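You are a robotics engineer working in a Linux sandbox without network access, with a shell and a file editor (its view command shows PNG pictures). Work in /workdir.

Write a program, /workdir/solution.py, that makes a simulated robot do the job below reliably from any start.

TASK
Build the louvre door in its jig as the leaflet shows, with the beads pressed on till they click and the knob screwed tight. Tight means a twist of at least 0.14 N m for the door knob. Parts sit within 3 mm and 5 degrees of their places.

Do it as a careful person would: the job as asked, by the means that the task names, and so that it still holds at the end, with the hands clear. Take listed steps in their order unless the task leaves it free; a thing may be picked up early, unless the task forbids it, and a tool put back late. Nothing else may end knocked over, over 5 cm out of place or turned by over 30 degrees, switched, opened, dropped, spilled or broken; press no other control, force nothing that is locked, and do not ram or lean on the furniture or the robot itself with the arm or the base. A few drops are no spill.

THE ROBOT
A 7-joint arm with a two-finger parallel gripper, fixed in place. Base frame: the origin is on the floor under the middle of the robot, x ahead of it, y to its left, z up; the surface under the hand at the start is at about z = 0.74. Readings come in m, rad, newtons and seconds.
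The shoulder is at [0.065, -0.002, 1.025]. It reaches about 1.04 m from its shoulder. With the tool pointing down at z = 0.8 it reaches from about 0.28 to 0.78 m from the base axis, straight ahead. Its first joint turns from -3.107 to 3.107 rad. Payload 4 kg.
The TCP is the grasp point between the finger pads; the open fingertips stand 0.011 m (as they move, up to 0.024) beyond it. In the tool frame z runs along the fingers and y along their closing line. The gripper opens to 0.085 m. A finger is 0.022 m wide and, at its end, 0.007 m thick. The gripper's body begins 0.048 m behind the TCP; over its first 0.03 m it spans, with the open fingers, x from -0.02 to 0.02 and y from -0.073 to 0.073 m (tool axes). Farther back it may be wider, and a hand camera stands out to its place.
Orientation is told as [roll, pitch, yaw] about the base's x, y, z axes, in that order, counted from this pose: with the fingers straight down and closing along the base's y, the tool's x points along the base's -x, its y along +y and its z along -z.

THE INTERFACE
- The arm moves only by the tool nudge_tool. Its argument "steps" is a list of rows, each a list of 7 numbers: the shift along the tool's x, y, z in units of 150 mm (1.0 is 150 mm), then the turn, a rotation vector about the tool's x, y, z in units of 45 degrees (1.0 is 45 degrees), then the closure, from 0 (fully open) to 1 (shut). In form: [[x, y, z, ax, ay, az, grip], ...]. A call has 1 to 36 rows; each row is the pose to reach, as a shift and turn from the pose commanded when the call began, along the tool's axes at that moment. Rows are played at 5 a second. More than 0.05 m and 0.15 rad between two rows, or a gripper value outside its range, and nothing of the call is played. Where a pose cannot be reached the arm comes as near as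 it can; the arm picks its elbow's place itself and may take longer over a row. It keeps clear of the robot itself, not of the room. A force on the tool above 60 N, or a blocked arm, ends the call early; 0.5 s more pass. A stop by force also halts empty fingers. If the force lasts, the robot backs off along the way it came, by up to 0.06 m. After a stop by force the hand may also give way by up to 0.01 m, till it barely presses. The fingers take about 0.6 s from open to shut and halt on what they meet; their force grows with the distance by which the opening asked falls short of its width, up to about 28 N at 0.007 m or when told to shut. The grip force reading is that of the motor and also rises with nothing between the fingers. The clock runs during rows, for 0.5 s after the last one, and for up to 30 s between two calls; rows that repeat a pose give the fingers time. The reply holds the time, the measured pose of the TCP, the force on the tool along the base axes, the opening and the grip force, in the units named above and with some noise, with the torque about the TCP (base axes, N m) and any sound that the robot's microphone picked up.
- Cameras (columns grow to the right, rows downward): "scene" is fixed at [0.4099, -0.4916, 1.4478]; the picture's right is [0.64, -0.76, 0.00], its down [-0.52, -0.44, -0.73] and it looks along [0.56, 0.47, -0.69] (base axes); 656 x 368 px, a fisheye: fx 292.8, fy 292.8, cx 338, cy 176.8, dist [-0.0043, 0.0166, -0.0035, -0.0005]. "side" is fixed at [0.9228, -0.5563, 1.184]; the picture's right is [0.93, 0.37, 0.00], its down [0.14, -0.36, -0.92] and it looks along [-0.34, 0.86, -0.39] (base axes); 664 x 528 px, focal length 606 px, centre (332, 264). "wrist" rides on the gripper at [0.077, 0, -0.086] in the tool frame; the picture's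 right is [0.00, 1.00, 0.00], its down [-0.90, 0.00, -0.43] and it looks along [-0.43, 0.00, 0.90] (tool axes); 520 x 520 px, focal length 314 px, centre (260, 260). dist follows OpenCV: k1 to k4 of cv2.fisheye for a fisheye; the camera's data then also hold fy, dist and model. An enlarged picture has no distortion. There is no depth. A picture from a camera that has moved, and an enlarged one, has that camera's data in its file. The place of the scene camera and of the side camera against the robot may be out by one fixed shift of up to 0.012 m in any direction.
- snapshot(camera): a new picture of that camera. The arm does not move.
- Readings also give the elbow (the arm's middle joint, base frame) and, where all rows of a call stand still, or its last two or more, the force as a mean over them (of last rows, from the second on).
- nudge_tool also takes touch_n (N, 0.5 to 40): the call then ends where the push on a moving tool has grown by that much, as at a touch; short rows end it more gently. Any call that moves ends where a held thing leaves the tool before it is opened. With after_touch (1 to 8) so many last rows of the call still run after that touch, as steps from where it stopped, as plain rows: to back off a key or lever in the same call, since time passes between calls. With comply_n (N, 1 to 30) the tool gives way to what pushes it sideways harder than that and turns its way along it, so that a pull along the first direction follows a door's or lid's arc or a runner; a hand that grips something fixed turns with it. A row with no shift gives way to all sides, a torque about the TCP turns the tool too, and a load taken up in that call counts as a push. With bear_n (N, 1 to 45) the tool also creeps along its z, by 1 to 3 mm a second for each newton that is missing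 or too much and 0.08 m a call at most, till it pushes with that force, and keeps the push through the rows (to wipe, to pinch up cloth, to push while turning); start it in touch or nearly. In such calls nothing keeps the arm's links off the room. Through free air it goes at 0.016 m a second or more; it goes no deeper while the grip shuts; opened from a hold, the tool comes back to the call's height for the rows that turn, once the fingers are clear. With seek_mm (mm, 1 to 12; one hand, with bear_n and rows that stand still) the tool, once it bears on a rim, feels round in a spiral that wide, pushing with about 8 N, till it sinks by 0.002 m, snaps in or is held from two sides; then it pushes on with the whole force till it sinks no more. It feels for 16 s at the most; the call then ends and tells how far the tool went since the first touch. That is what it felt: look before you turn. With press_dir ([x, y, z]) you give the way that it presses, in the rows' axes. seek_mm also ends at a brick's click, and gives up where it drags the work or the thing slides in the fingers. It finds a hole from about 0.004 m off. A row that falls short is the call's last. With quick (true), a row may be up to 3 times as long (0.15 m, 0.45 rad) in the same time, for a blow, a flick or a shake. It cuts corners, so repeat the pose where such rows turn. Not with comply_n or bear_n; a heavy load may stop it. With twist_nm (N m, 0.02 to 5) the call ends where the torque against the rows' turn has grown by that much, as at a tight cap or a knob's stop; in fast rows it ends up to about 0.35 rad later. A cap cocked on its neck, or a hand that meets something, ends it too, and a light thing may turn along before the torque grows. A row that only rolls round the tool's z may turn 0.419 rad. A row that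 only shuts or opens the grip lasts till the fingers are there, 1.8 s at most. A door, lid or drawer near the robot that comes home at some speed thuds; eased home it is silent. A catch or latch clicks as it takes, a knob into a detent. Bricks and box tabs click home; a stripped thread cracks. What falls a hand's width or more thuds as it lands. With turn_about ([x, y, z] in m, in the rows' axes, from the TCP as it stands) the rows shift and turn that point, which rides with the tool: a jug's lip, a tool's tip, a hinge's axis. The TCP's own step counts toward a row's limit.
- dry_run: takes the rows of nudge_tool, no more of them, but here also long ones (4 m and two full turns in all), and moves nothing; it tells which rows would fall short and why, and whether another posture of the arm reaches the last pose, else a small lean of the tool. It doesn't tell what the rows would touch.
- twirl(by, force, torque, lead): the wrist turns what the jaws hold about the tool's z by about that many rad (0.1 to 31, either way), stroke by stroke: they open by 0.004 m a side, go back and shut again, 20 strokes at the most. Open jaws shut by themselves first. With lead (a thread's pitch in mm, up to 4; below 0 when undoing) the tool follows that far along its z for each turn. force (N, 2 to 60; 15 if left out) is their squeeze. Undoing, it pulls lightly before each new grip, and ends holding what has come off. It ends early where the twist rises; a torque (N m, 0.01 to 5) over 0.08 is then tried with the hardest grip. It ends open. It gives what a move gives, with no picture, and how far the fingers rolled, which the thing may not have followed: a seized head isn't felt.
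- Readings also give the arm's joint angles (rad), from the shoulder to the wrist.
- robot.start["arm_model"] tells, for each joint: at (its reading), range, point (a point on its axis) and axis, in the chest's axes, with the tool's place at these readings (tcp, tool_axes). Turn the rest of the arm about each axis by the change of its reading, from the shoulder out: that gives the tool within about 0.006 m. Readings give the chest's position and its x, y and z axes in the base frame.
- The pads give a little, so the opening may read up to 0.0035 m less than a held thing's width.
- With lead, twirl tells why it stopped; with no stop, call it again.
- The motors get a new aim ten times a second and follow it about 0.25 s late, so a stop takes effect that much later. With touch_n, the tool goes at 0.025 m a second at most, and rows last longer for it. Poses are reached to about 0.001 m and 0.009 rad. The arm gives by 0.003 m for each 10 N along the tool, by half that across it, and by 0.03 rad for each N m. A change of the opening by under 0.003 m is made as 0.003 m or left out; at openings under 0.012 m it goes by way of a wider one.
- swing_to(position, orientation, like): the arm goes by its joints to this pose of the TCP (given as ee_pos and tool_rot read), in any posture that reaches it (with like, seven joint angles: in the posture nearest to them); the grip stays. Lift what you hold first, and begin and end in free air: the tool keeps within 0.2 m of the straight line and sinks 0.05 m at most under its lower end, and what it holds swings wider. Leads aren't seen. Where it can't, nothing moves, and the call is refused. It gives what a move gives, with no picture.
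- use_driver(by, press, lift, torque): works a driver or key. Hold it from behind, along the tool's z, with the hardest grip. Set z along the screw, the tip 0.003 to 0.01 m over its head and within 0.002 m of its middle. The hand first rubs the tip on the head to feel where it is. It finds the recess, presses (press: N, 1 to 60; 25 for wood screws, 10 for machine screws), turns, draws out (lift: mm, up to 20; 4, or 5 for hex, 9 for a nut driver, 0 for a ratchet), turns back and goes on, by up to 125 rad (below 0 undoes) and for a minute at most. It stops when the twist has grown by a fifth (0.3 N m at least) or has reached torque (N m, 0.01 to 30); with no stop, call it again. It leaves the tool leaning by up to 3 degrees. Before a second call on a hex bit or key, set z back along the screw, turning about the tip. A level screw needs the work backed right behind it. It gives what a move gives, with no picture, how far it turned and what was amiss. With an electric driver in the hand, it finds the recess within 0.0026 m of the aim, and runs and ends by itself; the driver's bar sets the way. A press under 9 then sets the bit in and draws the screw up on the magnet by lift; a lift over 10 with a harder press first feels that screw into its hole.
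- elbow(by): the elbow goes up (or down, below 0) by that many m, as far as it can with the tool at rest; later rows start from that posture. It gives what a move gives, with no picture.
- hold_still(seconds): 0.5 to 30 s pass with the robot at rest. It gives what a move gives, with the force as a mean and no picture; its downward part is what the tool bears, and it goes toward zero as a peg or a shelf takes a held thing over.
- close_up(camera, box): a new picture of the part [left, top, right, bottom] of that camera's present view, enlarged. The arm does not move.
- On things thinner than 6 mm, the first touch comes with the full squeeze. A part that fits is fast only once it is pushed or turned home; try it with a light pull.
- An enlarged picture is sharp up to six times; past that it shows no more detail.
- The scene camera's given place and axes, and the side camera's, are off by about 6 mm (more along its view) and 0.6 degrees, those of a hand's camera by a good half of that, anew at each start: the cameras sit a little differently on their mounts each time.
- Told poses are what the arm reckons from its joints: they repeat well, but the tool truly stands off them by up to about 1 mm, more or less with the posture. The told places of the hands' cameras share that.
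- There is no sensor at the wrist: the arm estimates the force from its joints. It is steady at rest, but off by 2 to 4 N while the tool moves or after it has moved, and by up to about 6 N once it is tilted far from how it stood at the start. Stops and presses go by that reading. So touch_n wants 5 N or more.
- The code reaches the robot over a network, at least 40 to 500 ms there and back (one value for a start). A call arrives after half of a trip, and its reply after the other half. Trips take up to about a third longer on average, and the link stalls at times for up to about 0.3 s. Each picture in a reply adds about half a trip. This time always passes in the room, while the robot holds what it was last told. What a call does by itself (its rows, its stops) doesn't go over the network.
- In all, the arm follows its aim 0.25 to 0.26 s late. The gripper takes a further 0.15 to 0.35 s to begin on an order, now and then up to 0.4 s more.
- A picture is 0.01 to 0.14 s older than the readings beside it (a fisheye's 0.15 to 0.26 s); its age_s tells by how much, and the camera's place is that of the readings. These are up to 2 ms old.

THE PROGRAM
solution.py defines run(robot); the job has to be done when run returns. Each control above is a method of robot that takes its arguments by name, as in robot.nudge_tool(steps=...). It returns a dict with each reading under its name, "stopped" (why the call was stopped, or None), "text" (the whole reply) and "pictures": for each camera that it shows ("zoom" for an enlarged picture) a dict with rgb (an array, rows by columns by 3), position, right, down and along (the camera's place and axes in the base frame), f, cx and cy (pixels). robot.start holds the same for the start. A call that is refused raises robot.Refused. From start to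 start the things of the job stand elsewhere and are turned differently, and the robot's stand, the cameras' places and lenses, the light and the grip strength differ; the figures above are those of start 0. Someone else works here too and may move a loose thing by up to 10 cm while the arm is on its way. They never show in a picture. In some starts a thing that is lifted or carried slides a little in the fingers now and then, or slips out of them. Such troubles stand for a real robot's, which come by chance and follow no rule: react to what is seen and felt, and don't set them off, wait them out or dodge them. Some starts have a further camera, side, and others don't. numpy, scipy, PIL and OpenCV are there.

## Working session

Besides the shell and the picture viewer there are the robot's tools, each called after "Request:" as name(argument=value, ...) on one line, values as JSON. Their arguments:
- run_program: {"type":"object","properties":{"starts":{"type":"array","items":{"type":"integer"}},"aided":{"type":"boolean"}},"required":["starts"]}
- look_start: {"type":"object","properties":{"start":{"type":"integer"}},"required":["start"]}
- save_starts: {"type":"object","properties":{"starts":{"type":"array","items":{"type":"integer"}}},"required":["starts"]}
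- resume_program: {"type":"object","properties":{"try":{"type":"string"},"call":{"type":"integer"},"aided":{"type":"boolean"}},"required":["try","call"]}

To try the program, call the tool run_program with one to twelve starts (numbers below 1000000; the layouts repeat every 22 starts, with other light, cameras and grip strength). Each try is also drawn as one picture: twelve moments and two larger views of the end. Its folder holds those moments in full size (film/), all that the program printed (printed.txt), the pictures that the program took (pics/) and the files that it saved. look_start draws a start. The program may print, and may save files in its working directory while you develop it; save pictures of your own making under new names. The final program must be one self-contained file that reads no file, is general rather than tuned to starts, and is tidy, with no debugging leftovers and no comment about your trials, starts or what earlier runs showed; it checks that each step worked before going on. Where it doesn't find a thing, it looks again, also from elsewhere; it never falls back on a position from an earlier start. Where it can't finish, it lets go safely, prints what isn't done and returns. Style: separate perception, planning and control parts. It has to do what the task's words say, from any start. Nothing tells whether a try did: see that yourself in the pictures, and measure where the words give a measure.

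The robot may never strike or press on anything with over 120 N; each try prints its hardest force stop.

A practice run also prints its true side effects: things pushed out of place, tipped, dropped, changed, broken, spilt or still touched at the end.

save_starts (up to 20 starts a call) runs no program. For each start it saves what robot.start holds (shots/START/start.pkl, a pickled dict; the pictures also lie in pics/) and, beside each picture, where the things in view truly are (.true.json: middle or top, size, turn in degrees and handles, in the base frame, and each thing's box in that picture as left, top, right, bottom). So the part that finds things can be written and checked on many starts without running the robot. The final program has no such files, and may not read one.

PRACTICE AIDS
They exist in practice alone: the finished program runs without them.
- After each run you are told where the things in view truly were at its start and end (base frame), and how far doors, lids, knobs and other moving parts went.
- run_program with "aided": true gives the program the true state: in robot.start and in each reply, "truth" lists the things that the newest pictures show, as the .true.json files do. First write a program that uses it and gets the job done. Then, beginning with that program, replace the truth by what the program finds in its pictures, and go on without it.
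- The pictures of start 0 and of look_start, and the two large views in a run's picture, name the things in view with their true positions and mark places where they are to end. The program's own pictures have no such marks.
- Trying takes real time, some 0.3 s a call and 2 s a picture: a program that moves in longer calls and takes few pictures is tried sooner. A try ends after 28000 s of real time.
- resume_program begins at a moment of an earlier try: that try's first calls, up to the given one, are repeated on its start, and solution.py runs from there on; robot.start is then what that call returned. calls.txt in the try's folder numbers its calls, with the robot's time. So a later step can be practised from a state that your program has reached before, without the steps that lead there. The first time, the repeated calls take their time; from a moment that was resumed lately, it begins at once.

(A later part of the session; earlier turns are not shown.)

```bash
cd /workdir && cat dev/src/40_control.py dev/src/50_lookout.py
```

```text
# ======================================================================================
# Control
# ======================================================================================

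TOOL_AXES = np.diag([-1.0, 1.0, -1.0])   # where the orientation reads zero


class Arm:
    """Moves the tool to poses in the base frame, as the hand camera tells that frame."""

    def __init__(self, robot):
        self.robot, self.reply = robot, robot.start
        self.optics = Optics()
        self.bias = np.zeros(3)                 # what the camera's account adds to the tool's position
        self.accounts = []                      # for each picture, the tool's pose as read and as the camera tells it
        self.aim = self.pose                    # the pose last commanded
        self.closure = 1 - min(self.gap / FULL_GAP, 1)
        self.held = None                        # the part in the hand, with its pose in the tool frame
        self.heard = ''                         # the sounds since this was last cleared

    @property
    def pose(self):
        axes = Rotation.from_euler('xyz', self.reply['tool_rot']).as_matrix() @ TOOL_AXES
        return frame(1000 * np.asarray(self.reply['ee_pos']) + self.bias, axes)

    @property
    def gap(self):
        return 1000 * self.reply['finger_gap']

    @property
    def force(self):
        return np.asarray(self.reply.get('mean force', self.reply['force']), float)

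    @property
    def twist(self):
        return np.degrees(self.reply['joint angles'][6])

    @property
    def cramped(self):
        """Whether the joints have wound themselves far from their usual posture."""
        return (abs(np.array(self.reply['joint angles'])[::2]) > (2.6, 2.2, 1.9, 2.9)).any()

    def call(self, control, **arguments):
        try:
            reply = getattr(self.robot, control)(**arguments)
        except self.robot.Refused as refusal:
            raise Setback(f'the robot has refused: {refusal}') from refusal
        self.heard += str(reply.get('heard', ''))
        if 'ee_pos' in reply:
            self.reply = reply
        if self.held and (self.gap < 2.5 or 'left the tool' in str(reply.get('stopped'))):
            lost, self.held, self.aim = self.held, None, self.pose
            raise Dropped(lost.shape.name, apply(self.pose, lost.position))
        return reply

    def rows(self, poses):
        return [[*map(float, difference(self.aim, pose) / (150, 150, 150, 45, 45, 45)), float(self.closure)]
                for pose in poses]

    def play(self, poses, rest=1, **options):
        """Goes through the poses; False where the robot has stopped before the last of them."""
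        poses = list(poses) + [poses[-1]] * rest
        while poses:
            count = 1
            while count < min(36, len(poses)) and norm(difference(self.aim, poses[count])[3:]) < 130:
                count += 1
            self.call('nudge_tool', steps=self.rows(poses[:count]), **options)
            if self.reply['stopped'] or 'out of reach' in self.reply['text']:
                self.aim = self.stopping_place([self.aim] + poses[:count])
                return False
            self.aim, poses = poses[count - 1], poses[count:]
        return True

    def stopping_place(self, poses):
        """The pose that stays commanded after a call through these poses has been cut short."""
        row = re.search(r'row (\d+)', self.reply['stopped'] or '')
        if not row or "row's line" not in self.reply['stopped']:
            return self.pose
        end = min(int(row[1]), len(poses) - 1)
        while end > 1 and steps_between(poses[end - 1], poses[end], 0.1, 0.1) < 1:
            end -= 1
        step, gone = difference(poses[end - 1], poses[end]), difference(poses[end - 1], self.pose)
        return poses[end - 1] @ offset(step * (gone[:3] @ step[:3]) / max(step[:3] @ step[:3], 0.01))

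    def line(self, goal, step=20.0, rest=1, **options):
        return self.play(straight(self.aim, goal, step), rest, **options)

    def touch(self, *goals, force=7.0, step=3.0):
        """Goes slowly through these poses; True where it has met something on the way."""
        legs = zip((self.aim, *goals), goals)
        return not self.play([pose for a, b in legs for pose in straight(a, b, step, 1.5)], touch_n=force)

    def bear(self, force, towards=None, **options):
        """Pushes straight down with this force, on the spot or on the way towards a pose; begins in touch."""
        poses = [self.aim] * 12 if towards is None else [self.aim] * 3 + straight(self.aim, towards, 4)
        self.play(poses, bear_n=force, press_dir=[float(-v) for v in self.aim[2, :3]], **options)
        self.aim = self.pose

    def twirl(self, angle):
        """Turns a thing on a thread of a millimetre's pitch, up to a twist safely over the 0.14 N m that count as tight."""
        reply = self.call('twirl', by=angle, force=25, torque=0.2, lead=float(np.sign(angle)))
        self.aim = self.pose
        return reply

    def unwind(self):
        """Brings the arm into its usual posture, high over the table."""
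        azimuth = np.clip(polar(self.aim)[0], -70, 70)
        goal = from_polar([azimuth, 480, 1100, 0, 0, 0])
        if self.aim[2, 3] < TABLE_Z + 220:
            self.call('elbow', by=0.3)
            self.line(shift(z=70) @ self.aim)
            self.line(frame(goal[:3, 3], self.aim[:3, :3]))
        if self.aim[2, 3] < TABLE_Z + 120:
            raise Setback('the arm is stuck')
        angles = Rotation.from_matrix(goal[:3, :3] @ TOOL_AXES).as_euler('xyz')
        self.call('swing_to', position=((goal[:3, 3] - self.bias) / 1000).tolist(), orientation=angles.tolist(),
                  like=[float(np.radians(azimuth)), 0.3, 0, 1.3, 0, 1.5, 0])
        self.aim = self.pose

    def travel(self, world, goal):
        """Goes to a pose by a clear way."""
        if self.cramped:
            self.unwind()
        body = hand_points(self.gap)
        if self.held:
            body = np.vstack([body, apply(self.held.pose, self.held.shape.skin())])
        if not self.play(world.route(self.aim, self.twist, goal, body, bool(self.held)), rest=2):
            raise Setback('the arm was stopped on its way')
        self.arrive(goal)

    def arrive(self, goal):
        """In free air, makes good what the tool's pose differs from the one thought to be commanded."""
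        for _ in range(3):
            if steps_between(self.aim, self.pose, 1.1, 0.6) < 1:
                self.aim = self.aim @ offset(difference(self.aim, self.pose) / 4)
                return
            self.aim = self.pose
            if norm(self.force) > 15 or not self.line(goal, 5, rest=2):
                break
        if steps_between(self.aim, self.pose, 3, 1.5) > 1 or steps_between(self.aim, goal, 1, 1) > 1:
            raise Setback('the arm has not got there')

    def withdraw(self, goal):
        """Goes straight out of a contact, to a pose in free air."""
        self.line(goal, 12, rest=2)
        self.arrive(goal)

    def set_gap(self, gap):
        self.closure = float(np.clip(1 - gap / FULL_GAP, 0, 1))
        self.play([self.aim], rest=3)

    def look(self):
        view = View(self.call('snapshot', camera='wrist')['pictures']['wrist'], self.gap, self.optics)
        self.accounts.append((shift(*-self.bias) @ self.pose, view.told @ inv(CAMERA_MOUNT)))
        bias, displacement = reconcile(self.accounts)
        self.aim, self.bias = shift(*bias - self.bias) @ self.aim, bias
        self.optics.mount = shift(*displacement) @ CAMERA_MOUNT
        return view

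    def close_up(self, view, points, margin=12.0):
        """An enlarged picture of these points; `view` is a whole picture from the present pose."""
        points = np.atleast_2d(points)
        pixels, size = view.project(points), view.rgb.shape[0]
        half = np.clip(np.ptp(pixels, axis=0).max() / 2 + margin * view.scale(points).max(), size / 12, size / 2)
        middle = np.clip((pixels.min(0) + pixels.max(0)) / 2, half, size - half)
        corner, side = np.floor(middle - half).astype(int), int(2 * half)
        reply = self.call('close_up', camera='wrist', box=[int(v) for v in (*corner, *(corner + side))])
        return View(reply['pictures']['zoom'], self.gap, self.optics)
# ======================================================================================
# The job: looking
# ======================================================================================

LYING = (6, 6, 0.03, 0.005, 0.005, 3)   # how far a first guess may be off, for a thing that lies flat
KIT = (((RACK,), 1), (STILES, 2), ((RAIL,), 2), ((BEAD,), 2), ((BLOCK,), 1), ((REST,), 1), ((KNOB,), 1))
LEAST_MERIT, SURE_MERIT = 1.0, 1.25     # of a find in a hunt


def close_range(shape):
    """The distance from which a thing fills the picture."""
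    return 2.4 * max(shape.high[0], 80)


class Lookout:
    """Moves the camera about and keeps the world up to date."""

    def __init__(self, arm, world):
        self.arm, self.world = arm, world
        self.surveys = 0

    def look_from(self, pose):
        self.arm.travel(self.world, pose)
        return self.arm.look()

    def look_at(self, target, distance, yaw=None, **options):
        yaw = heading(target - SHOULDER) if yaw is None else yaw
        return self.look_from(self.world.viewpoint(target, distance, yaw, self.arm.gap, **options))

    def look_round(self, target, distance, count):
        """Pictures of one spot from four sides, which change with the count."""
        outward = heading(target - SHOULDER) + 20 * (count % 3 - 1)
        return [self.look_at(target, distance, outward + aside, slant=slant, tilt=tilt)
                for aside, slant, tilt in ((90, 12, 10), (0, 14, 0), (0, 2, -26), (-90, 12, 10))]

    def survey(self):
        """Pictures of the whole table, from an inner and an outer ring about the robot; other ones each time."""
        first, views, azimuths = np.clip(polar(self.arm.aim)[0], -70, 70) + 13 * (self.surveys % 3), [], []
        self.surveys += 1
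        for way in (np.arange(first, 125, 30), np.arange(first - 30, -125, -30)):
            for azimuth in way:
                views.append(self.look_from(from_polar([azimuth, 410, 1150, 0, -10, 0])))
                self.arm.optics.floor_colour = floor_colour(views)
                if shows_table(views[-1]):
                    azimuths.append(azimuth)
                elif azimuths:
                    break
        for azimuth in sorted(azimuths):
            views.append(self.look_from(from_polar([azimuth, 600, 1130, 0, -33, 0])))
        return views

    def find_the_kit(self):
        """Finds the table and what stands on it; returns the jig's pose."""
        world, views = self.world, self.survey()
        self.arm.optics.table_colour = table_colour(views)
        if self.arm.optics.table_colour is None:
            raise Setback('the table is not in view')
        world.table = table_outline(views)
        world.things = [Thing(LEAFLET, pose) for pose in search(views, LEAFLET_PATTERN, 1, world.table)]
        found = search(views, JIG_PATTERN, 1, world.table, world.things)
        if not found:
            raise Setback('the jig is not in view')
        facing_away = found[0][:3, 1] @ (found[0][:3, 3] - SHOULDER) > 0
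        jig = self.gauge(found[0] @ shift(z=BOARD) @ turn(z=0 if facing_away else 180))
        world.add(JIG, jig)
        world.add(FENCES, jig)
        if not self.take_stock(views):
            self.take_stock(self.survey())
        return jig

    def gauge(self, jig):
        """Calibrates the camera on the empty jig; returns the jig's exact pose."""
        yaw = heading(jig[:3, 1])
        views = [self.look_at(apply(jig, (x, y, 10)), distance, yaw + more, lean=lean, slant=slant)
                 for x, y, distance, more, lean, slant in ((0, 70, 330, 0, 22, 10), (-158, 100, 160, 90, 0, 10),
                                                           (0, 0, 330, 90, 0, 20), (0, 0, 400, 0, 0, 8),
                                                           (158, -100, 150, 0, 0, 10), (0, 0, 330, -90, 0, 20))]
        jig, error = calibrate(views, jig)
        if error > 0.6:
            self.arm.optics.mount_error = np.eye(4)
            raise Setback('the jig cannot be made out')
        return jig

    def take_stock(self, views):
        """Adds what a survey shows of the things that are still missing; True if none is missing then."""
        world, found = self.world, []
        for (shape, *alike), count in KIT:
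            missing = count - len(world.all(shape, *alike))
            found += [world.add(shape, pose) for pose in self.matches(views, shape, missing, world.things)]
        for holder in found:
            part, places = CONTENTS.get(holder.shape, (None, ()))
            if part is PEG:
                self.recognise(holder)
            for place in places:
                world.add(part, holder.pose @ place)
        world.clutter = cKDTree(clutter(views, world.table, world.things))
        return all(len(world.all(*shapes)) == count for shapes, count in KIT)

    def matches(self, views, shape, count, known, near=None):
        """Rough poses of things of this shape; a bead is taken to be as high as on its rest."""
        poses = search(views, PATTERNS[shape], count, self.world.table, known, near)
        return [pose @ shift(z=12 if shape is BEAD else 0) for pose in poses]

    def nearest_match(self, view, thing, unsure):
        """The rough pose at which a picture shows the thing, leaving out all but the `unsure` things."""
        known = [other for other in self.world.things if other not in unsure]
        poses = self.matches([view], thing.shape, 2, known, thing.position)
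        return min(poses, key=lambda pose: norm(pose[:3, 3] - thing.position), default=None)

    def locate(self, thing):
        """Corrects the pose of a loose part."""
        if thing.astray or not self.recognise(thing):
            thing.astray = True
            self.hunt(thing)

    def recognise(self, thing):
        """Looks for a thing that lies flat near its last place; corrects its pose and those of moved neighbours."""
        world = self.world
        for distance, aside in ((close_range(thing.shape), 0), (400, 0), (close_range(thing.shape), 60)):
            view = self.look_at(thing.position, distance, heading(thing.position - SHOULDER) + aside, slant=12)
            moved = [other for other in world.loose(*STILES, RAIL, BEAD, KNOB)
                     if other is not thing and not other.astray and has_gone(view, other)]
            pose = self.nearest_match(view, thing, [thing, *moved])
            if pose is not None and self.make_out(view, thing, pose):
                while moved:
                    pose = self.nearest_match(view, moved[-1], moved)
                    neighbour = moved.pop()
                    neighbour.pose = neighbour.pose if pose is None else pose
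                return True
        return False

    def hunt(self, thing):
        """Finds a part that may lie anyhow: round its last place, or else on the whole table."""
        arm, world, size = self.arm, self.world, close_range(thing.shape)
        last = np.r_[thing.middle[:2], TABLE_Z + 25]

        def search_in(views, shape, centre, radius, overhang=0):
            return Hunt(views, shape, world.others(thing), world.seats(thing), lambda points: (
                (inside(world.table, points) > -overhang) & (norm((points - centre)[..., :2]) < radius + shape.high[0])))

        arm.set_gap(arm.gap + 10)
        arm.line(shift(z=40) @ arm.aim, 10)
        arm.set_gap(0)
        finds, visited = [], []
        for radius in (230, np.inf):
            views = self.survey() if radius == np.inf else self.look_round(last, max(size, 300), thing.tries)
            for rough in search_in(views, thing.shape, last, radius).likeliest()[:4]:
                middle = apply(rough, thing.shape.middle)
                if all(norm(middle - place) > 25 for place in visited) and all(find[0] < SURE_MERIT for find in finds):
                    visited.append(middle)
                    close = self.look_round(middle, size, thing.tries)
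                    for rank, shape in enumerate(world.identities(thing)):
                        merit, pose = search_in(close, shape, middle, 40, shape.high[0]).find()
                        finds.append((merit - 0.1 * rank, shape, pose))
            merit, shape, pose = max(finds, key=lambda find: find[0])
            if merit > LEAST_MERIT:
                thing.shape, thing.pose = shape, pose
                return
        thing.pose = shift(*last[:2])
        raise Setback(f'the {thing.shape.name} is not to be seen on the table')

    def make_out(self, view, thing, pose):
        """Gives the thing the exact pose near this rough one; False where the pictures do not bear it out."""
        views, freedom = [view], LYING
        guesses = [guess for guess in ways_to_lie(thing.shape, pose) if guess.shape in self.world.identities(thing)]
        if thing.shape is BEAD:
            outward = heading(pose[:3, 3] - SHOULDER)
            across = outward + wrap(heading(pose[:3, 0]) + 90 - outward, 180)
            views = [self.look_at(pose[:3, 3], 240, across, slant=slant, tilt=tilt) for slant, tilt in ((22, 0), (-4, -18))]
            freedom = (4, 4, 0.02, 0.05, 0.01, 2)
            guesses[1:] = [guess for guess in guesses[1:]
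                           if clearance(apply(guess.pose, BEAD.surface()), self.world.all(REST), floor=0) > -3]
        if thing.shape is KNOB:
            views = [self.arm.close_up(view, pose[:3, 3], margin=50)]
        fit = best_fit(views, guesses, freedom, screens=self.world.all(LEAFLET))
        if fit.support() < 0.55 or not fit.marks_agree():
            return False
        thing.shape, thing.pose = fit.shape, fit.pose
        return True
```

```bash
cd /workdir && cat dev/src/52_handler.py
```

```text
# ======================================================================================
# The job: taking, carrying and leaving parts
# ======================================================================================

IN_HAND = (3, 0.3, 2, 0.4, 3, 0.3)      # how far a part may sit off its planned place in the hand
GAUGED = (3, 0.3, 0.05, 0.1, 0.01, 0.3)  # the same once its height and pitch have been felt
UNTILTED = (3, 1, 2, 0.01, 0.01, 0.01)  # the same for a part whose tilt does not show


class Handler:
    """Takes parts up, brings them somewhere and lets go of them."""

    def __init__(self, arm, world, lookout):
        self.arm, self.world, self.lookout = arm, world, lookout
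        self.taken = None               # the part last taken, at the pose where it lay
        self.grip = None                # how it was taken

    @property
    def part_pose(self):
        return self.arm.pose @ self.arm.held.pose

    def tool_for(self, part_pose):
        return part_pose @ inv(self.arm.held.pose)

    def gap_fits(self):
        """Whether the fingers stand as far apart as they should round the part."""
        return -3 < self.arm.gap - self.grip.stance.width < 6

    def fetch(self, thing, goals):
        """Takes a part so that it can be set at one of its goals, and returns that one; moves it first if need be."""
        for _ in range(5):
            grip, goal = choose_grip(self.world, thing, goals)
            if grip:
                self.take(thing, grip)
                return goal
            grip, spot = choose_grip(self.world, thing)
            if grip:
                self.take(thing, grip)
                self.leave(spot)
                thing.astray = thing.shape not in PATTERNS or spot[2, 2] < 0.7
            elif thing.tries > 1 and stances(thing) and not self.hemmed_in(thing):
                self.drag(thing)
            else:
                thing.tries += 3 * thing.astray
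                break
            self.lookout.locate(thing)
        raise Setback(f'no way to take the {thing.shape.name}')

    def hemmed_in(self, thing):
        """Whether another part of its kind, not yet tried, lies so close that it had better be taken first."""
        fresh = [other for other in self.world.loose(thing.shape) if not other.tries]
        return clearance(apply(thing.pose, thing.shape.skin()), fresh, floor=0) < 18

    def drag(self, thing):
        """Draws a part out of a tight or far place with the shut fingertips on its top, until they catch or slide off."""
        arm, way = self.arm, choose_drag(self.world, thing)
        arm.set_gap(0)
        arm.travel(self.world, shift(z=25) @ way[0])
        thing.astray |= thing.shape not in PATTERNS
        idle = arm.force
        if arm.touch(shift(z=-12) @ way[0], force=6):
            level = (arm.aim - way[0])[2, 3]
            for before, after in zip(way, way[1:]):
                arm.bear(9 + max(idle[2], 0), shift(z=(arm.aim - before)[2, 3]) @ after)
                if norm((arm.force - idle)[:2]) > 16 or (arm.pose - after)[2, 3] < level - 4:
                    break
            thing.pose = shift(*(arm.aim - way[0])[:2, 3]) @ thing.pose
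        arm.withdraw(shift(z=40) @ arm.aim)

    def last_look(self, thing):
        """Checks from just over a part that it still lies as it did, and corrects its pose."""
        views, freedom, base = [self.arm.look()], (3, 3, 0.2, 0.05, 0.05, 1.5), inv(self.grip.stance.attitude)
        if thing.shape in (PEG, KNOB):
            views.append(self.arm.close_up(views[0], apply(thing.pose, np.vstack(thing.shape.solids))))
        if thing.shape in (PEG, KNOB) and self.grip.stance.upright:
            freedom = (1, 1, 0.05, 1.5, 1.5, 0.001) if thing.shape is PEG else (2, 2, 0.05, 0.05, 0.05, 0.001)
        if thing.shape is PEG or thing.astray:
            for view in views:
                view.depth, _ = render(view, self.world.others(thing))
        thing.astray |= thing.shape not in PATTERNS      # should the grip fail, only a hunt can find it again
        guesses = [thing.pose @ base @ shift(x, y) @ inv(base) for x, y in ((0, 0), *ring(4, 4))]
        fit = first_good_fit(views, thing.shape, guesses, freedom, screens=self.world.all(LEAFLET), pivot=base)
        if fit.support() < 0.6:
            raise Setback(f'the {thing.shape.name} is no longer where it was')
        thing.pose = fit.pose

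    def take(self, thing, grip):
        arm, shape, self.grip = self.arm, thing.shape, grip
        thing.pose = grip.stance.pose
        arm.set_gap(grip.opening)
        arm.travel(self.world, thing.pose @ grip.pose @ shift(z=-BACK_OFF))
        self.last_look(thing)
        tool = thing.pose @ grip.pose
        arm.touch(tool @ shift(z=20 - BACK_OFF), tool, shift(z=-grip.stance.hold.sink) @ tool, force=9, step=5)
        arrived = difference(tool, arm.pose)[2] > -2.5
        if arrived:
            arm.set_gap(0)
        if not (arrived and self.gap_fits()):
            thing.failed_grips.append(tool)
            arm.set_gap(grip.opening)
            arm.withdraw(tool @ shift(z=-BACK_OFF))
            raise Setback(('the fingers have missed the ' if arrived else 'something is in the way at the ') + shape.name)
        self.world.things.remove(thing)
        self.taken, arm.held = thing, Thing(shape, inv(tool) @ shift(z=tool[2, 3] - arm.pose[2, 3]) @ tool @ grip.grasp)
        arm.line(arm.aim @ shift(*grip.lift), 8)

    def lose(self, position):
        """Notes that the part has fallen from this position."""
        self.taken.pose, self.taken.astray = shift(*position[:2], TABLE_Z) @ turn(z=heading(self.arm.aim[:3, 1]) + 90), True
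        self.world.things.append(self.taken)

    def hover(self, part_pose, *marks, freedom=IN_HAND):
        """Brings the part to a pose and checks its place in the hand; returns pictures, with close-ups of the marks."""
        arm = self.arm
        arm.travel(self.world, self.tool_for(part_pose))
        views = [arm.look()]
        views += [arm.close_up(views[0], points) for points in marks]
        base = inv(self.grip.stance.attitude)
        pivot = base @ shift(*inv(arm.held.pose @ base)[:3, 3] - (0, 0, 12))
        slips = grid((0, 5, 10) if freedom[2] > 1 else [0], (0, -5, 5, -10, 10) if freedom[4] > 1 else [0])
        guesses = [views[0].hand @ arm.held.pose @ pivot @ shift(z=-down) @ turn(y=pitch) @ inv(pivot) for down, pitch in slips]
        best = first_good_fit(views, arm.held.shape, guesses, freedom, pivot=pivot)
        if best.support() < 0.5:
            raise Setback(f'the {arm.held.shape.name} does not sit as it should in the fingers')
        arm.held.pose = inv(views[0].hand) @ best.pose
        return views

    def stand_on(self, place):
        """Stands the part on a level surface for a moment, which levels it in the fingers and tells its height there."""
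        arm, attitude = self.arm, self.grip.stance.attitude
        arm.travel(self.world, self.tool_for(shift(z=18) @ place @ attitude))
        touched = arm.touch(self.tool_for(shift(z=-12) @ place @ attitude), force=8)
        step = difference(place, self.part_pose @ inv(attitude))
        if touched:
            arm.held.pose = inv(arm.pose) @ place @ offset(step * (1, 1, 0, 1, 0, 1)) @ attitude
        arm.line(shift(z=15) @ arm.aim)
        if not touched:
            raise Setback(f'the {arm.held.shape.name} does not sit as it should in the fingers')

    def hand_over(self):
        """Counts the part among the things on the table again, as astray until it has been checked."""
        thing = self.taken
        thing.pose, thing.astray, self.arm.held = self.part_pose, True, None
        self.world.things.append(thing)
        return thing

    def let_go(self, play=12, rise=BACK_OFF, push=None):
        """Opens the hand and draws it back, after a level push if one is given."""
        arm, thing = self.arm, self.hand_over()
        arm.set_gap(arm.gap + play)
        if push is not None:
            arm.line(shift(*push) @ arm.aim, 4, rest=0)
        arm.withdraw(arm.aim @ shift(z=-rise))
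        return thing

    def leave(self, spot):
        """Sets the part down. On an edge, the upper finger pushes it over; on an end, it is lowered to its other face."""
        arm, astray, stance = self.arm, self.taken.astray, self.grip.stance
        arm.travel(self.world, self.tool_for(shift(z=25) @ spot))
        arm.touch(self.tool_for(shift(z=-35) @ spot), force=6)
        if on_end(stance.shape, spot):
            middle = apply(self.part_pose, BEAD.middle)
            arm.touch(*laying_over(arm.aim, self.part_pose), force=20, step=6)
            arm.held.pose = inv(arm.pose) @ shift(*middle[:2], TABLE_Z + 7) @ turn(z=heading(spot[:3, 0]))
        push = 26 * (spot @ inv(stance.attitude))[:2, 2] if stance.tipping else None
        self.let_go(self.grip.play, push=push).astray = astray

    def put_back(self):
        """Sets the part down where it lay, or on a free spot if it had only strayed there."""
        world, thing = self.world, self.taken
        strayed = thing.astray and not any(thing.aligned_with(seat, 15, 10) for seat in world.seats(thing))
        free = cheapest(spots(world, thing, self.grip.stance)) if strayed else []
        self.leave(next((spot for _, spot in free if self.grip.serves(world, thing, spot, rough=True)), thing.pose))

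    def upright_at(self, point, gap):
        """The tool pointing down, turned as it is now, with its fingertips at this point."""
        return shift(*point) @ turn(z=heading(self.arm.aim[:3, 1]) + 90) @ DOWNWARD @ shift(z=-fingertip(gap))

    def press(self, point, force, over=25):
        """Presses on a point with the shut fingertips, coming from `over` it; returns how far above it they end."""
        arm, tool = self.arm, self.upright_at(point, 0)
        arm.set_gap(0)
        arm.travel(self.world, shift(z=over) @ tool)
        if arm.touch(shift(z=-12) @ tool) and force:
            arm.bear(force)
        height = arm.pose[2, 3] - tool[2, 3]
        arm.withdraw(shift(z=over) @ tool)
        return height
```

```bash
cd /workdir && cat dev/src/54_builder.py
```

```text
# ======================================================================================
# The job: the leaflet's steps
# ======================================================================================

ATTEMPTS = 9


def both_ways(pose, cost=0):
    return [(cost, pose), (cost, pose @ turn(z=180))]


def all_round(pose):
    """The goals for a round part, which has to stand before it is taken there."""
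    return lambda stance: [(0, pose @ turn(z=yaw)) for yaw in ALL_ROUND if stance.upright]


def peg_hole(rail, peg):
    """The pose of a peg, moved into the nearer hole of the rail."""
    holes = apply(rail.pose, grid((-STILE_Y, STILE_Y), [0], [0]))
    return frame(holes[norm(holes - peg[:3, 3]).argmin()], peg[:3, :3])


def slot_of(slat, slots):
    """The key of the slot that the slat has both its ends in, or None."""
    for key, slot in slots.items():
        ends = apply(inv(slot) @ slat.pose, grid((-73.5, 73.5), [0], [15]))
        if slat.aligned_with(slot, 40, 15) and (abs(ends[:, 1]) < 3).all() and (ends[:, 2] < 11).all():
            return key
    return None


class Builder:
    """Builds the door step by step."""

    def __init__(self, robot):
        self.arm, self.world = Arm(robot), World()
        self.lookout = Lookout(self.arm, self.world)
        self.handler = Handler(self.arm, self.world, self.lookout)
        self.jig = None
        self.goal = None                # where the part in the hand is to go

    def steps(self):
        """The job as (name, method, arguments)."""
        return [('finding the kit', self.begin), ('first stile', self.stile), ('second stile', self.stile),
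                ('left rail', self.rail, -1), ('right rail', self.rail, 1),
                *[(f'peg {k + 1}', self.peg, *corner) for k, corner in enumerate(itertools.product((-1, 1), (-1, 1)))],
                *[(f'slat {k + 1}', self.slat) for k in range(len(SLOT_X))],
                ('far bead', self.bead, PLAIN_STILE), ('near bead', self.bead, KNOB_STILE),
                ('knob', self.knob), ('tightening the knob', self.tighten)]

    def build(self):
        steps = self.steps()
        while steps and self.attempt(*steps[0]):
            steps.pop(0)
        self.attempt('clearing off', self.clear_off)
        print('Not done: ' + ', '.join(name for name, *_ in steps) if steps else 'The door is built.')

    def attempt(self, name, step, *arguments):
        """Tries a step until it has worked. A part that will not go in is put back and taken anew."""
        for count in range(ATTEMPTS):
            try:
                if self.arm.held and (self.goal is None or count % 3 == 0 or not self.handler.gap_fits()):
                    self.handler.put_back()
                step(*arguments)
                return True
            except (Setback, ValueError, cv2.error) as setback:         # the latter two where a picture shows too little
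                print(f'{name}: {setback}')
                if isinstance(setback, Dropped):
                    self.handler.lose(setback.position)
        return False

    def begin(self):
        self.arm.unwind()
        self.jig = self.lookout.find_the_kit()

    def clear_off(self):
        if self.arm.held:
            self.arm.touch(shift(z=-150) @ self.arm.aim)
            self.handler.let_go()
        self.arm.set_gap(FULL_GAP / 2)
        if self.jig is not None:
            self.lookout.look_at(self.jig[:3, 3], 300)

    # ---- what the steps share --------------------------------------------------------

    def choose(self, *shapes):
        """The part to go on with: the one in the hand, or else a loose one, after a look at it. Strays come first."""
        if self.arm.held:
            return self.handler.taken
        if not self.world.loose(*shapes):
            self.lookout.take_stock(self.lookout.survey())
        if not self.world.loose(*shapes):
            raise Setback(f'no {shapes[0].name} is to be found')
        thing = min(self.world.loose(*shapes), key=lambda thing: (
            thing.tries - 4.5 * thing.astray, norm(thing.position - (SHOULDER + self.jig[:3, 3]) / 2)))
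        thing.tries += 1
        if thing.astray or thing.shape in PATTERNS:
            self.lookout.locate(thing)
        return thing

    def fetch(self, thing, goals):
        """Takes the part, unless it is in the hand; returns the pose among goals(stance) that it goes to."""
        if not self.arm.held:
            self.goal = None
            self.goal = self.handler.fetch(thing, goals)
        return self.goal.copy()

    def lower(self, *part_poses, **options):
        """Moves the held part slowly through these poses; True where it has met something."""
        return self.arm.touch(*map(self.handler.tool_for, part_poses), **options)

    def end_first(self, entry, half, dip):
        """Lets a bar into a gap that it only just fits: one end goes in and up to its wall, then the other."""
        tilt = turn(y=np.degrees(dip / half))
        return self.lower(entry @ shift(-1.5, 0, 7) @ tilt, entry @ shift(-1.5) @ tilt,
                          entry @ shift(1.3) @ tilt, entry @ shift(1.3, 0, -dip), force=14, step=1.5)

    def height_over(self, goal):
        return difference(goal, self.handler.part_pose)[2]

    def settle(self, goal, within, at_worst=0.0):
        """Sees to it that the held part is down to within so much of its goal, feeling round for it if need be."""
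        for options in ({}, {'seek_mm': 4}):
            if self.height_over(goal) > within:
                self.arm.bear(12, **options)
        if self.height_over(goal) > max(within, at_worst):
            self.back_out(goal)

    def back_out(self, goal):
        self.arm.withdraw(shift(*30 * goal[:3, 2]) @ self.arm.aim)
        raise Setback(f'the {self.arm.held.shape.name} does not go in')

    def confirm(self, thing, goal, height=2.0):
        """Checks by a picture that a part which has been let go lies at its goal."""
        fit = Fit([self.arm.look()], thing.shape, goal, (1, 1, 0.3, 0.1, 0.1, 0.3), reach=2.5)
        seen = fit.support() > 0.6 and (thing.shape not in STILES or fit.support(NOTCH) > 0.35)
        if not seen or (abs(difference(goal, fit.pose)) > (2.5, 1.7, height, 2, 1, 1)).any():
            raise Setback(f'the {thing.shape.name} does not lie as it should')

    def accept(self, place, thing, pose):
        self.world.fitted[place], thing.pose, thing.astray = thing, pose, False

    def sight(self, views, thing):
        """Corrects the pose of a stile or rail in the door by these pictures."""
        screens = [*self.world.all(PEG, BEAD), Thing(self.arm.held.shape, self.handler.part_pose)]
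        fit = Fit(views, thing.shape, thing.pose, (1, 1, 0.02, 0.003, 0.003, 0.3), reach=2.5, screens=screens)
        if fit.support() > 0.5 and steps_between(thing.pose, fit.pose, 2.4, 1.5) < 1:
            thing.pose = fit.pose

    # ---- the steps -------------------------------------------------------------------

    def stile(self):
        thing = self.choose(*STILES)
        goal = self.fetch(thing, lambda _: [(0, self.jig @ shift(y=-STILE_Y * slot_side(thing.shape)))])
        self.handler.hover(goal @ shift(z=22))
        outward = -1.5 * slot_side(thing.shape)
        self.lower(goal @ shift(z=16), goal @ shift(z=5), goal @ shift(0, outward, 4.5), goal @ shift(0, outward, -7), force=12)
        self.settle(goal, 0.9, at_worst=1.5)
        self.confirm(self.handler.let_go(), goal, height=1.5)
        self.accept(thing.shape.name, thing, goal)

    def rail(self, side):
        goal = self.fetch(self.choose(RAIL), lambda _: both_ways(self.jig @ shift(side * RAIL_X) @ turn(z=90)))
        self.handler.hover(goal @ shift(z=38))
        outward = shift(*self.jig[:3, 0] * side * 1.2)
        self.end_first(outward @ goal @ shift(z=15), 66, 3.2)
        self.lower(outward @ goal @ shift(z=9), goal @ shift(z=5), goal @ shift(z=-8), force=14)
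        self.settle(goal, 1.8)
        thing = self.handler.let_go()
        self.confirm(thing, goal)
        self.accept(('rail', side), thing, goal)

    def peg(self, x, y):
        thing, rail = self.choose(PEG), self.world.fitted['rail', x]
        corner = self.jig @ shift(x * RAIL_X, y * STILE_Y, 3)
        if self.arm.held or not (thing.aligned_with(corner, 30, 10) and norm((thing.middle - corner[:3, 3])[:2]) < 3):
            self.insert_peg(thing, rail, corner)
        goal = peg_hole(rail, corner)
        if not any(-4 < self.handler.press(apply(goal, (0, 0, 42)), force, 35) < 2 for force in (25, 45)):
            raise Setback('the peg does not go home')
        self.accept(('peg', x, y), thing, goal)

    def insert_peg(self, thing, rail, corner):
        goal = self.fetch(thing, all_round(corner))
        self.sight(self.handler.hover(goal @ shift(z=41), apply(goal, [(0, 0, 27), (0, 0, 52)])), rail)
        goal = peg_hole(rail, goal)
        self.lower(goal @ shift(z=38), goal @ shift(z=3), force=12, step=2)
        self.settle(goal, 25)
        self.handler.let_go(rise=max(self.height_over(goal), 3) + 20)

    def slat(self):
        thing = self.choose(SLAT)
        free = {k: self.jig @ slot for k, slot in enumerate(SLOTS) if ('slat', k) not in self.world.fitted}
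        if self.arm.held or slot_of(thing, free) is None:
            self.insert_slat(thing, free)
        index = slot_of(thing, free)
        goal = free[index] @ shift(z=-SLOT_DEPTH)
        if self.push_slat(goal) > 2.5:
            raise Setback('the slat does not go home')
        self.confirm(thing, goal)
        self.accept(('slat', index), thing, goal)

    def insert_slat(self, thing, free):
        """Starts a slat in a pair of slots as deep as the hand can go, and lets it slide in."""
        def goals(stance):
            """The hand needs room on the slat's lower side to hold it by its faces, on its upper side by its edges."""
            slot, ways = (min(free), ((19.5, 0), (8, 0))) if stance.upright else (max(free), ((12, 0), (8, 0), (7, 8)))
            return [goal for rank, (depth, flatter) in enumerate(ways)
                    for goal in both_ways(free[slot] @ turn(x=flatter) @ shift(z=-depth), 3 * rank)]

        goal = self.fetch(thing, goals)
        depth = (30 - (inv(self.jig) @ goal)[2, 3]) / goal[2, 2]
        mouth = goal @ shift(z=depth)
        local, upright = inv(self.jig) @ mouth, self.handler.grip.stance.upright
        self.handler.stand_on(self.jig @ shift(RAIL_X if upright else local[0, 3] - 2.5, 0, 30) @ turn(z=heading(local[:3, 0])))
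        self.handler.hover(mouth @ shift(-16 * np.sign(inv(self.arm.held.pose)[0, 0]), 0, 22), freedom=GAUGED)
        self.end_first(mouth @ shift(z=0.5), 73.5, 5)
        self.lower(goal, force=10)
        if self.height_over(mouth) > -5.5:
            self.back_out(mouth)
        self.handler.let_go(6 if upright else 4)
        thing.pose = goal

    def push_slat(self, goal):
        """Pushes a slat down its slots with the shut fingers; returns by how much it still stands out."""
        arm, top = self.arm, goal @ shift(z=30)
        side = 90 * np.sign(arm.aim[:3, 0] @ self.jig[:3, 1])
        axes = frame(axes=self.jig[:3, :3]) @ turn(y=20) @ turn(z=side) @ DOWNWARD
        far, near, home = (shift(*apply(top, (0, 0, back)) + (0, 0, 1)) @ axes @ shift(z=-fingertip(0)) for back in (45, 28, 0.5))
        arm.set_gap(0)
        arm.travel(self.world, far)
        arm.touch(near, home, force=10, step=5)
        short = (arm.pose[:3, 3] - home[:3, 3]) @ top[:3, 2]
        arm.withdraw(far)
        return short

    def bead(self, shape):
        stile, side = self.world.fitted[shape.name], slot_side(shape)
        seat = inv(stile.pose) @ self.fetch(self.choose(BEAD), lambda _: both_ways(stile.pose @ shift(0, side * PIN_Y, 30)))
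        self.sight(self.handler.hover(stile.pose @ shift(0, -24 * side, 32) @ seat), stile)
        goal, self.arm.heard = stile.pose @ seat, ''
        self.arm.line(self.handler.tool_for(goal @ shift(z=30)))
        self.lower(goal @ shift(z=12), goal @ shift(z=-8), force=10, step=1.5)
        self.settle(goal, 4)
        thing = self.handler.let_go()
        if 'snap' not in self.arm.heard:
            self.confirm(thing, goal)
        for x, force in ((0, 30), (0, 45), (-PIN_X, 45), (PIN_X, 45)):
            if 'snap' not in self.arm.heard:
                self.handler.press(apply(goal, (x, 0, 8)), force)
        if 'snap' not in self.arm.heard:
            raise Setback('the bead has not clicked')
        self.accept(('bead', side), thing, goal)

    def knob(self):
        stud = self.world.fitted[KNOB_STILE.name].pose @ shift(0, STUD_Y, 30)
        goal = self.fetch(self.choose(KNOB), all_round(stud @ shift(z=6))) @ shift(z=-6)
        self.handler.hover(goal @ shift(z=35), apply(goal, [(0, 0, 0), (0, 0, 60)]), freedom=UNTILTED)
        self.lower(goal @ shift(z=20), goal @ shift(z=-5), force=7, step=2)
        self.settle(goal, 8.5)
        self.accept('knob', self.handler.hand_over(), goal)

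    def tighten(self):
        knob = self.world.fitted['knob']
        tight = any('torque asked' in self.screw(knob, 31) for _ in range(5))
        height = self.handler.press(apply(knob.pose, (0, 0, 32)), 0)
        if tight and height > 1.5:          # it has jammed on its way down
            self.screw(knob, -2 * np.pi * np.clip(7 - height, 1, 2))
        if not (tight and -4 < height < 1.5):
            raise Setback('the knob is not screwed down')

    def screw(self, knob, angle):
        """Turns the knob on its stud, with the fingertips just clear of the bead; returns why the turning has ended."""
        arm, tool = self.arm, self.handler.upright_at(apply(knob.pose, (0, 0, 14)), KNOB_WIDTH)
        arm.set_gap(KNOB_WIDTH + 16)
        ending = 'blocked' if arm.touch(tool, force=10, step=5) else str(arm.twirl(angle)['stopped'])
        arm.set_gap(KNOB_WIDTH + 16)
        arm.withdraw(shift(z=45) @ arm.aim)
        return ending


def run(robot):
    Builder(robot).build()
```

```bash
cd /workdir && cat dev/build.py dev/multi.py; for f in log trace t1 drop x6 x7; do echo "=== $f"; cat dev/tails/$f.py; done; cat dev/ev.sh dev/tr.sh; cat tmp/w.py tmp/d4.py
```

```text
import sys,glob,pickle,base64,zlib
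src=''.join(open(f).read().rstrip('\n')+'\n\n\n' for f in sorted(glob.glob('/workdir/dev/src/*.py')))
src=src.rstrip('\n')+'\n'
open('/workdir/dev/prog.py','w').write(src)
for t in sys.argv[1:]:
    if t.startswith('resume:'):
        _,run,step=t.split(':'); C=pickle.load(open(f'/workdir/runs/{run}/ckpt.pkl','rb'))
        c=[c for c in C if c['step']==int(step)][0]; print('resume at call',c['calls'])
        src+=f"\nimport base64,zlib\nRESUME=pickle.loads(zlib.decompress(base64.b64decode({base64.b64encode(zlib.compress(pickle.dumps(c)))!r})))\n"
    else: src+='\n\n'+open(f'/workdir/dev/tails/{t}.py').read()
open('/workdir/solution.py','w').write(src)
compile(src,'solution.py','exec'); print('built',len(src.splitlines()),'lines')
# builds a solution that can be resumed at several moments: args run:step:call:last[:name:was:now]
import sys,subprocess,pickle,zlib,base64,re
subprocess.run(['python3','/workdir/dev/build.py','log','trace','t1'])
cases=[]
for a in sys.argv[1:]:
    run,step,call,last,*stray=a.split(':')
    c=[c for c in pickle.load(open(f'/workdir/runs/{run}/ckpt.pkl','rb')) if c['step']==int(step)][0]
    call=int(call) or c['calls']
    clock=float([l for l in open(f'/workdir/runs/{run}/calls.txt') if l.split()[0]==str(call)][0].split()[1])
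    cases.append((clock,c,int(last),(stray[0],eval(stray[1]),eval(stray[2])) if stray else None)); print(run,'call',call,clock)
open('/workdir/solution.py','a').write(f'''
import base64,zlib
CASES=pickle.loads(zlib.decompress(base64.b64decode({base64.b64encode(zlib.compress(pickle.dumps(cases)))!r})))
_restore7=restore
def restore(c):
    _restore7(c); b=B[0]; a=b.arm
    if not STRAY: return
    a.aim,a.closure=a.pose,1-min(a.gap/FULL_GAP,1)
    name,was,now=STRAY
    t=min([t for t in b.world.things if t.shape.name==name and t not in b.world.fitted.values()],key=lambda t:norm(t.position-apply(b.jig,was)))
    t.pose,t.astray,t.tries=b.jig@shift(*now),True,1
_run=run
def run(robot):
    global RESUME,LAST,STRAY
    _,RESUME,LAST,STRAY=min(CASES,key=lambda c:abs(c[0]-robot.start['clock']))
    _run(robot)
''')
=== log
import pickle, time
np.set_printoptions(precision=2, suppress=True, linewidth=170)
LOG = []
_init = View.__init__
def _view_init(self, picture, gap, optics):
    _init(self, picture, gap, optics)
    self.index = len(LOG)
    LOG.append(dict({k: v for k, v in picture.items() if k != 'rgb'}, gap=gap / 1000, png=cv2.imencode('.png', self.rgb)[1]))
View.__init__ = _view_init
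def six(T): return difference(np.eye(4), T)
def dump(extra=None): pickle.dump((LOG, extra), open('log.pkl', 'wb'))
=== trace
def _wrap(cls, name, after):
    f = getattr(cls, name)
    def g(self, *a, **k):
        r = f(self, *a, **k); after(self, r, *a, **k); return r
    setattr(cls, name, g)
TR = []
KNOWN = ('clock', 'ee_pos', 'tool_rot', 'force', 'moment', 'finger_gap', 'gripper_force', 'joint angles', 'elbow', 'chest position', 'chest axes', 'mean force', 'stopped')
CALLS = [0]
class Counting:
    def __init__(s, r): s.r = r; s.start = r.start; s.Refused = r.Refused
    def __getattr__(s, n):
        f = getattr(s.r, n)
        def g(**k):
            CALLS[0] += 1; r = f(**k)
            if n not in ('snapshot', 'close_up'):
                o = {a: b for a, b in k.items() if a != 'steps'}
                tr(f"  #{CALLS[0]} {n[:5]} n={len(k.get('steps', []))} {o or ''} F={np.round(r.get('mean force', r['force']), 1)} gap={r['finger_gap']*1000:.1f} {(r['stopped'] or '').replace('the force on the tool changed by as much as was asked; the commanded pose now lies on the row', 'TOUCH').replace('s line, as far along as the tool got', '')} {' / '.join(l for l in r['text'].splitlines() if l.split(':')[0] not in KNOWN and not l.startswith(('joints allow', 'stopped')))[:260]}")
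            return r
        return g
def tr(s): TR.append(s)
B = [None]
def rel(T): return difference(B[0].jig, T) if B[0] is not None and B[0].jig is not None else six(T)
def _played(self, r, poses, *a, **k):
    TR[-1] += f" | err={difference(poses[-1], self.pose).round(1)}" + (f" part={apply(inv(B[0].jig), (self.pose @ self.held.pose)[:3, 3]).round(1)}" if self.held else '')
_wrap(Arm, 'play', _played)
_wrap(Arm, 'look', lambda s, r: tr(f"  view {r.index} q={np.round(s.reply['joint angles'], 1)}"))
FITS = []
QUIET = [False]; HUNTS = []
def _fitted(s, r, views, shape, guess, *a, **k):
    if QUIET[0]: return
    FITS.append((len(TR), [v.index for v in views], shape.name, guess, s.pose, [(t.shape.name, t.pose) for t in k.get('screens', ())]))
    if shape is not JIG: tr(f"  fit{len(FITS)-1} {shape.name} v{[v.index for v in views]} d={difference(guess, s.pose)} sup={s.support():.2f}/{s.support(NOTCH, SPOT):.2f} n={s.weights.sum():.0f}")
_wrap(Fit, '__init__', _fitted)
def save(extra=None):
    b = B[0]; open('trace.txt', 'w').write('\n'.join(TR) + '\n')
    dump(dict(colour=b.arm.optics.table_colour, mount=b.arm.optics.mount_error, J=b.jig, fits=FITS, hunts=HUNTS, table=b.world.table, things=[(t.shape.name, t.pose) for t in b.world.things]))
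def where(shape, pose): return f"at={apply(inv(B[0].jig) @ pose, shape.middle).round(1)} up={pose[2, :3].round(2)} yaw={heading((inv(B[0].jig) @ pose)[:3, 2 if shape in (PEG, KNOB) else 0]):.0f}"
_find = Hunt.find
def _found(s):
    QUIET[0] = True; m, p = _find(s); QUIET[0] = False
    HUNTS.append(dict(name=s.shape.name, views=[v.index for v in s.views], known=[(t.shape.name, t.pose) for t in s.known], seats=s.seats, merit=m, pose=p))
    tr(f"  HUNT{len(HUNTS)-1} {s.shape.name} v{HUNTS[-1]['views']} m={m:.2f} " + (f"sc={s.score(p):.2f} {where(s.shape, p)}" if p is not None else ''))
    return m, p
Hunt.find = _found
_wrap(Hunt, 'likeliest', lambda s, r: tr(f"  likely v{[v.index for v in s.views]} " + ' '.join(f"{s.score(p):.2f}@{apply(inv(B[0].jig) @ p, s.shape.middle).round()}" for p in r[:4])))
_choose_drag = choose_drag
def choose_drag(w, t):
    way = _choose_drag(w, t); tr(f"  DRAG {t.shape.name} {polar(way[0]).round()} -> {polar(way[-1]).round()}"); return way
=== t1
RESUME = None
CKPT = []
def checkpoint(step):
    b = B[0]; a = b.arm; T = b.world.things
    CKPT.append(pickle.loads(pickle.dumps(dict(step=step, calls=CALLS[0], things=[(t.shape.name, t.pose) for t in T], marks=[(t.astray, t.tries) for t in T], fitted={k: T.index(t) for k, t in b.world.fitted.items() if t in T},
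        arm=(a.aim, a.bias, a.closure, a.accounts), optics=vars(a.optics), jig=b.jig, table=b.world.table, clutter=b.world.clutter))))
    pickle.dump(CKPT, open('ckpt.pkl', 'wb'))
def restore(c):
    b = B[0]; a = b.arm; S = {s.name: s for s in globals().values() if isinstance(s, Shape)}
    for (n, p), m in zip(c['things'], c['marks']): t = b.world.add(S[n], p); t.astray, t.tries = m
    b.world.fitted = {k: b.world.things[i] for k, i in c['fitted'].items()}
    a.aim, a.bias, a.closure, a.accounts = c['arm']; vars(a.optics).update(c['optics']); b.jig, b.world.table, b.world.clutter = c['jig'], c['table'], c['clutter']; CALLS[0] = c['calls']
_print = print
def print(*a): tr('!! ' + ' '.join(map(str, a))); _print(*a)
_wrap(Handler, 'press', lambda s, r, *a, **k: tr(f'  press height {r:.2f}'))
_wrap(Builder, 'push_slat', lambda s, r, *a, **k: tr(f'  push short {r:.2f}'))
_ginit = Grip.__init__
def _grip_init(s, a, *args): _ginit(s, a, *args); s.args = args
Grip.__init__ = _grip_init
_take = Handler.take
def _taken(s, thing, grip): tr(f'  TAKE {thing.shape.name} {where(thing.shape, thing.pose)} {tuple(map(float, grip.args))} w={grip.stance.width:.1f}'); return _take(s, thing, grip)
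Handler.take = _taken
_leave = Handler.leave
def _left(s, spot): tr(f'  LEAVE {where(s.taken.shape, spot)}'); return _leave(s, spot)
Handler.leave = _left
_steps = Builder.steps; _attempt = Builder.attempt
STEP = [-1]; LAST = 99
def _att(s, name, *a):
    names = [n for n, *_ in _steps(s)] + ['clearing off']; STEP[0] = k = names.index(name) - 1
    if k >= 0 and not s.arm.held: checkpoint(k)
    tr(f'== {k} {name}')
    return _attempt(s, name, *a)
Builder.attempt = _att
Builder.steps = lambda s: _steps(s)[RESUME['step'] + 1 if RESUME else 0:LAST + 2]
def run(robot):
    b = B[0] = Builder(Counting(robot))
    try:
        if RESUME: restore(RESUME)
        b.build()
    except Exception as e:
        import traceback; tr(traceback.format_exc()); print('END', repr(e))
    save()
_wrap(Arm, 'unwind', lambda s, r: tr(f"  UNWOUND q={np.round(s.reply['joint angles'], 1)}"))
=== drop
# practice only: lets go of a carried part after a random way
RNG = [None]; BUDGET = [None]; WANT = [lambda name: None]
_play0 = Arm.play
def _play(s, poses, rest=1, **o):
    poses = list(poses)
    if s.held and BUDGET[0] is not None and 'bear_n' not in o:
        prev = s.aim
        for k, p in enumerate(poses):
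            BUDGET[0] -= norm(p[:3, 3] - prev[:3, 3]); prev = p
            if BUDGET[0] < 0:
                BUDGET[0] = None; lost, s.held = s.held, None
                go = (poses + [poses[-1]] * 4)[:k + 4]
                if k > 24: _play0(s, go[:k - 8], 0, **o); go = go[k - 8:]; k = 8
                if 'touch_n' in o: go = go[:k + 1] + [go[k]] * 3
                rows = s.rows(go); c = float(np.clip(1 - (s.gap + 5) / FULL_GAP, 0, 1))
                for r in rows[max(k - 1, 0):]: r[6] = c
                s.call('nudge_tool', steps=rows, **o); s.aim = s.pose; s.closure = c
                at = apply(s.pose, lost.position)
                s.line(shift(z=12) @ s.aim)
                tr(f'  PROVOKED {lost.shape.name} at {apply(inv(B[0].jig), at).round()}')
                raise Dropped(lost.shape.name, at)
    return _play0(s, poses, rest, **o)
Arm.play = _play
_take1 = Handler.take
def _take_d(s, thing, grip):
    if RNG[0] is None: RNG[0] = np.random.default_rng(int(abs(s.arm.pose[:3, 3]).sum() * 1000) % 100000)
    BUDGET[0] = WANT[0](thing.shape.name)
    return _take1(s, thing, grip)
Handler.take = _take_d
=== x6
ODDS = {'knob stile': .1, 'plain stile': .1, 'rail': .15, 'peg': .25, 'slat': .22, 'bead': .4, 'knob': .8}
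WAYS = {'slat': (45, 240), 'bead': (20, 300), 'knob': (25, 400)}
DONE = set(); ATTEMPTS = 5; BEGAN = [0]
def _want(name):
    if STEP[0] in DONE: return None
    DONE.add(STEP[0])
    return RNG[0].uniform(*WAYS.get(name, (25, 350))) if RNG[0].random() < ODDS[name] else None
WANT[0] = _want
def _att6(s, name, *a):
    BEGAN[0] = CALLS[0]
    return _att(s, name, *a)
Builder.attempt = _att6
_call6 = Arm.call
def _capped(s, *a, **k):
    if CALLS[0] - BEGAN[0] > 420: raise RuntimeError('too many calls')
    return _call6(s, *a, **k)
Arm.call = _capped
def print(*a): tr('!! ' + ' '.join(map(str, a))); (_print(*a) if ':' not in a[0] or a[0].startswith('Not') else None)
=== x7
# practice only: resumes later than the checkpoint, with one part marked as astray at a place in the jig's frame
_restore7 = restore
def restore(c):
    _restore7(c); b = B[0]; a = b.arm
    a.aim, a.closure = a.pose, 1 - min(a.gap / FULL_GAP, 1)
    name, was, now = STRAY
    t = min([t for t in b.world.things if t.shape.name == name and t not in b.world.fitted.values()], key=lambda t: norm(t.position - apply(b.jig, was)))
    t.pose, t.astray, t.tries = b.jig @ shift(*now), True, 1
#!/bin/bash
# events of a run, from the first trouble of each step on
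for d in "$@"; do echo "#### $d"; awk '/^==/{h=$0; on=0} /PROVOKED|^!!/{if(!on){print h; on=1}} on && /PROVOKED|^!!|HUNT|TAKE|LEAVE|DRAG/{print}' runs/$d/trace.txt | sed -e 's/ v\[\([0-9]*\),[0-9, ]*\]/ v\1/; s/\.0,/,/g; s/\.0)/)/; s/  */ /g; s/\[ /[/g; s/has slipped out of the fingers/SLIP/' | awk '!(/^!!/ && $0==p){print} {p=$0}' | cut -c1-130; done
#!/bin/bash
# usage: tr.sh run pattern-from [lines] [width]
sed -n "/$2/,\$p" /workdir/runs/$1/trace.txt | grep -v '^  view' | sed -E 's/ +/ /g; s/\[ /[/g; s/ \]/]/g; s/-0\. /0 /g; s/([0-9])\. /\1 /g; s/([0-9])\.\]/\1]/g; s/nudge //; s/stopped in row/row/; s/\{.touch_n.: ([0-9]+)\}/T\1/' | cut -c1-${4:-230} | head -${3:-60}
import sys,glob,pickle,os,time; sys.path.insert(0,'/workdir/dev')
import prog
from prog import *
np.set_printoptions(precision=1,suppress=True,linewidth=160)
S={s.name:s for s in vars(prog).values() if isinstance(s,Shape)}
def ckpts():
    if os.path.exists('/workdir/tmp/w.pkl'): return pickle.load(open('/workdir/tmp/w.pkl','rb'))
    out={}
    for d in sorted(glob.glob('/workdir/runs/0[34]*_start*/ckpt.pkl'))[::-1]:
        n=int(d.split('start')[-1].split('/')[0])
        if n%22 in out: continue
        try: C=pickle.load(open(d,'rb'))
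        except Exception: continue
        if {0,17,18,19}<= {c['step'] for c in C}: out[n%22]=(d.split('/')[-2],{c['step']:c for c in C})
    pickle.dump(out,open('/workdir/tmp/w.pkl','wb')); return out
def world(c):
    w=World()
    for n,p in c['things']: w.add(S[n],p)
    w.fitted={k:w.things[i] for k,i in c['fitted'].items()}; w.table=c['table']; w.clutter=c['clutter']; return w
if __name__=='__main__':
    K=ckpts()
    for k in sorted(K):
        d,C=K[k]; w=world(C[0]); r=w.all(REST)[0]
        print(k,d,'rest',polar(r.pose)[:2].round(),'corner',norm(w.table-SHOULDER[:2]).max().round(),'rails',[int(polar(t.pose)[1]) for t in w.all(RAIL)],'beads',[int(polar(t.pose)[1]) for t in w.all(BEAD)],'knob',[int(polar(t.pose)[1]) for t in w.all(KNOB)],'st',[int(polar(t.pose)[1]) for t in w.all(*STILES)])
from w import *
import json
def V(run,i,o,gap=85):
    f=glob.glob(f'/workdir/runs/{run}/pics/{i:03d}_*.png')[0]; j=json.load(open(f[:-4]+'.json')); j['rgb']=cv2.imread(f)[...,::-1]; return View(j,gap,o)
def rebuild(run):
    o=Optics(); ids=sorted(int(f.split('/')[-1][:3]) for f in glob.glob(f'/workdir/runs/{run}/pics/*_wrist.png'))[1:]
    vs=[]
    for i in ids:
        v=V(run,i,o)
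        if v.hand[2,3]<1120: break
        vs.append(v)
    o.floor_colour=floor_colour([v for v in vs if polar(v.hand)[1]<420]); o.table_colour=table_colour(vs)
    class A: optics=o
    w=World(); L=Lookout(A,w); L.survey=lambda:vs; L.recognise=lambda t:True
    L.gauge=lambda jig: calibrate([V(run,i,o) for i in ids[len(vs):len(vs)+6]],jig)[0]
    return w,L,L.find_the_kit(),o
if __name__=='__main__':
    w,L,jig,o=rebuild('047_start216')
    pickle.dump(dict(things=[(t.shape.name,t.pose) for t in w.things],fitted={},table=w.table,clutter=w.clutter,jig=jig),open('/workdir/tmp/216.pkl','wb'))
    print([(t.shape.name,t.position.round()) for t in w.things if t.shape not in (SLAT,PEG)])
    t=max(w.all(RAIL),key=lambda t:t.position[0])
    for i in (120,141):
        v=V('047_start216',i,o,62); p=L.nearest_match(v,t,[t]); print(six:=difference(np.eye(4),p), L.make_out(v,t,p), difference(np.eye(4),t.pose))
```

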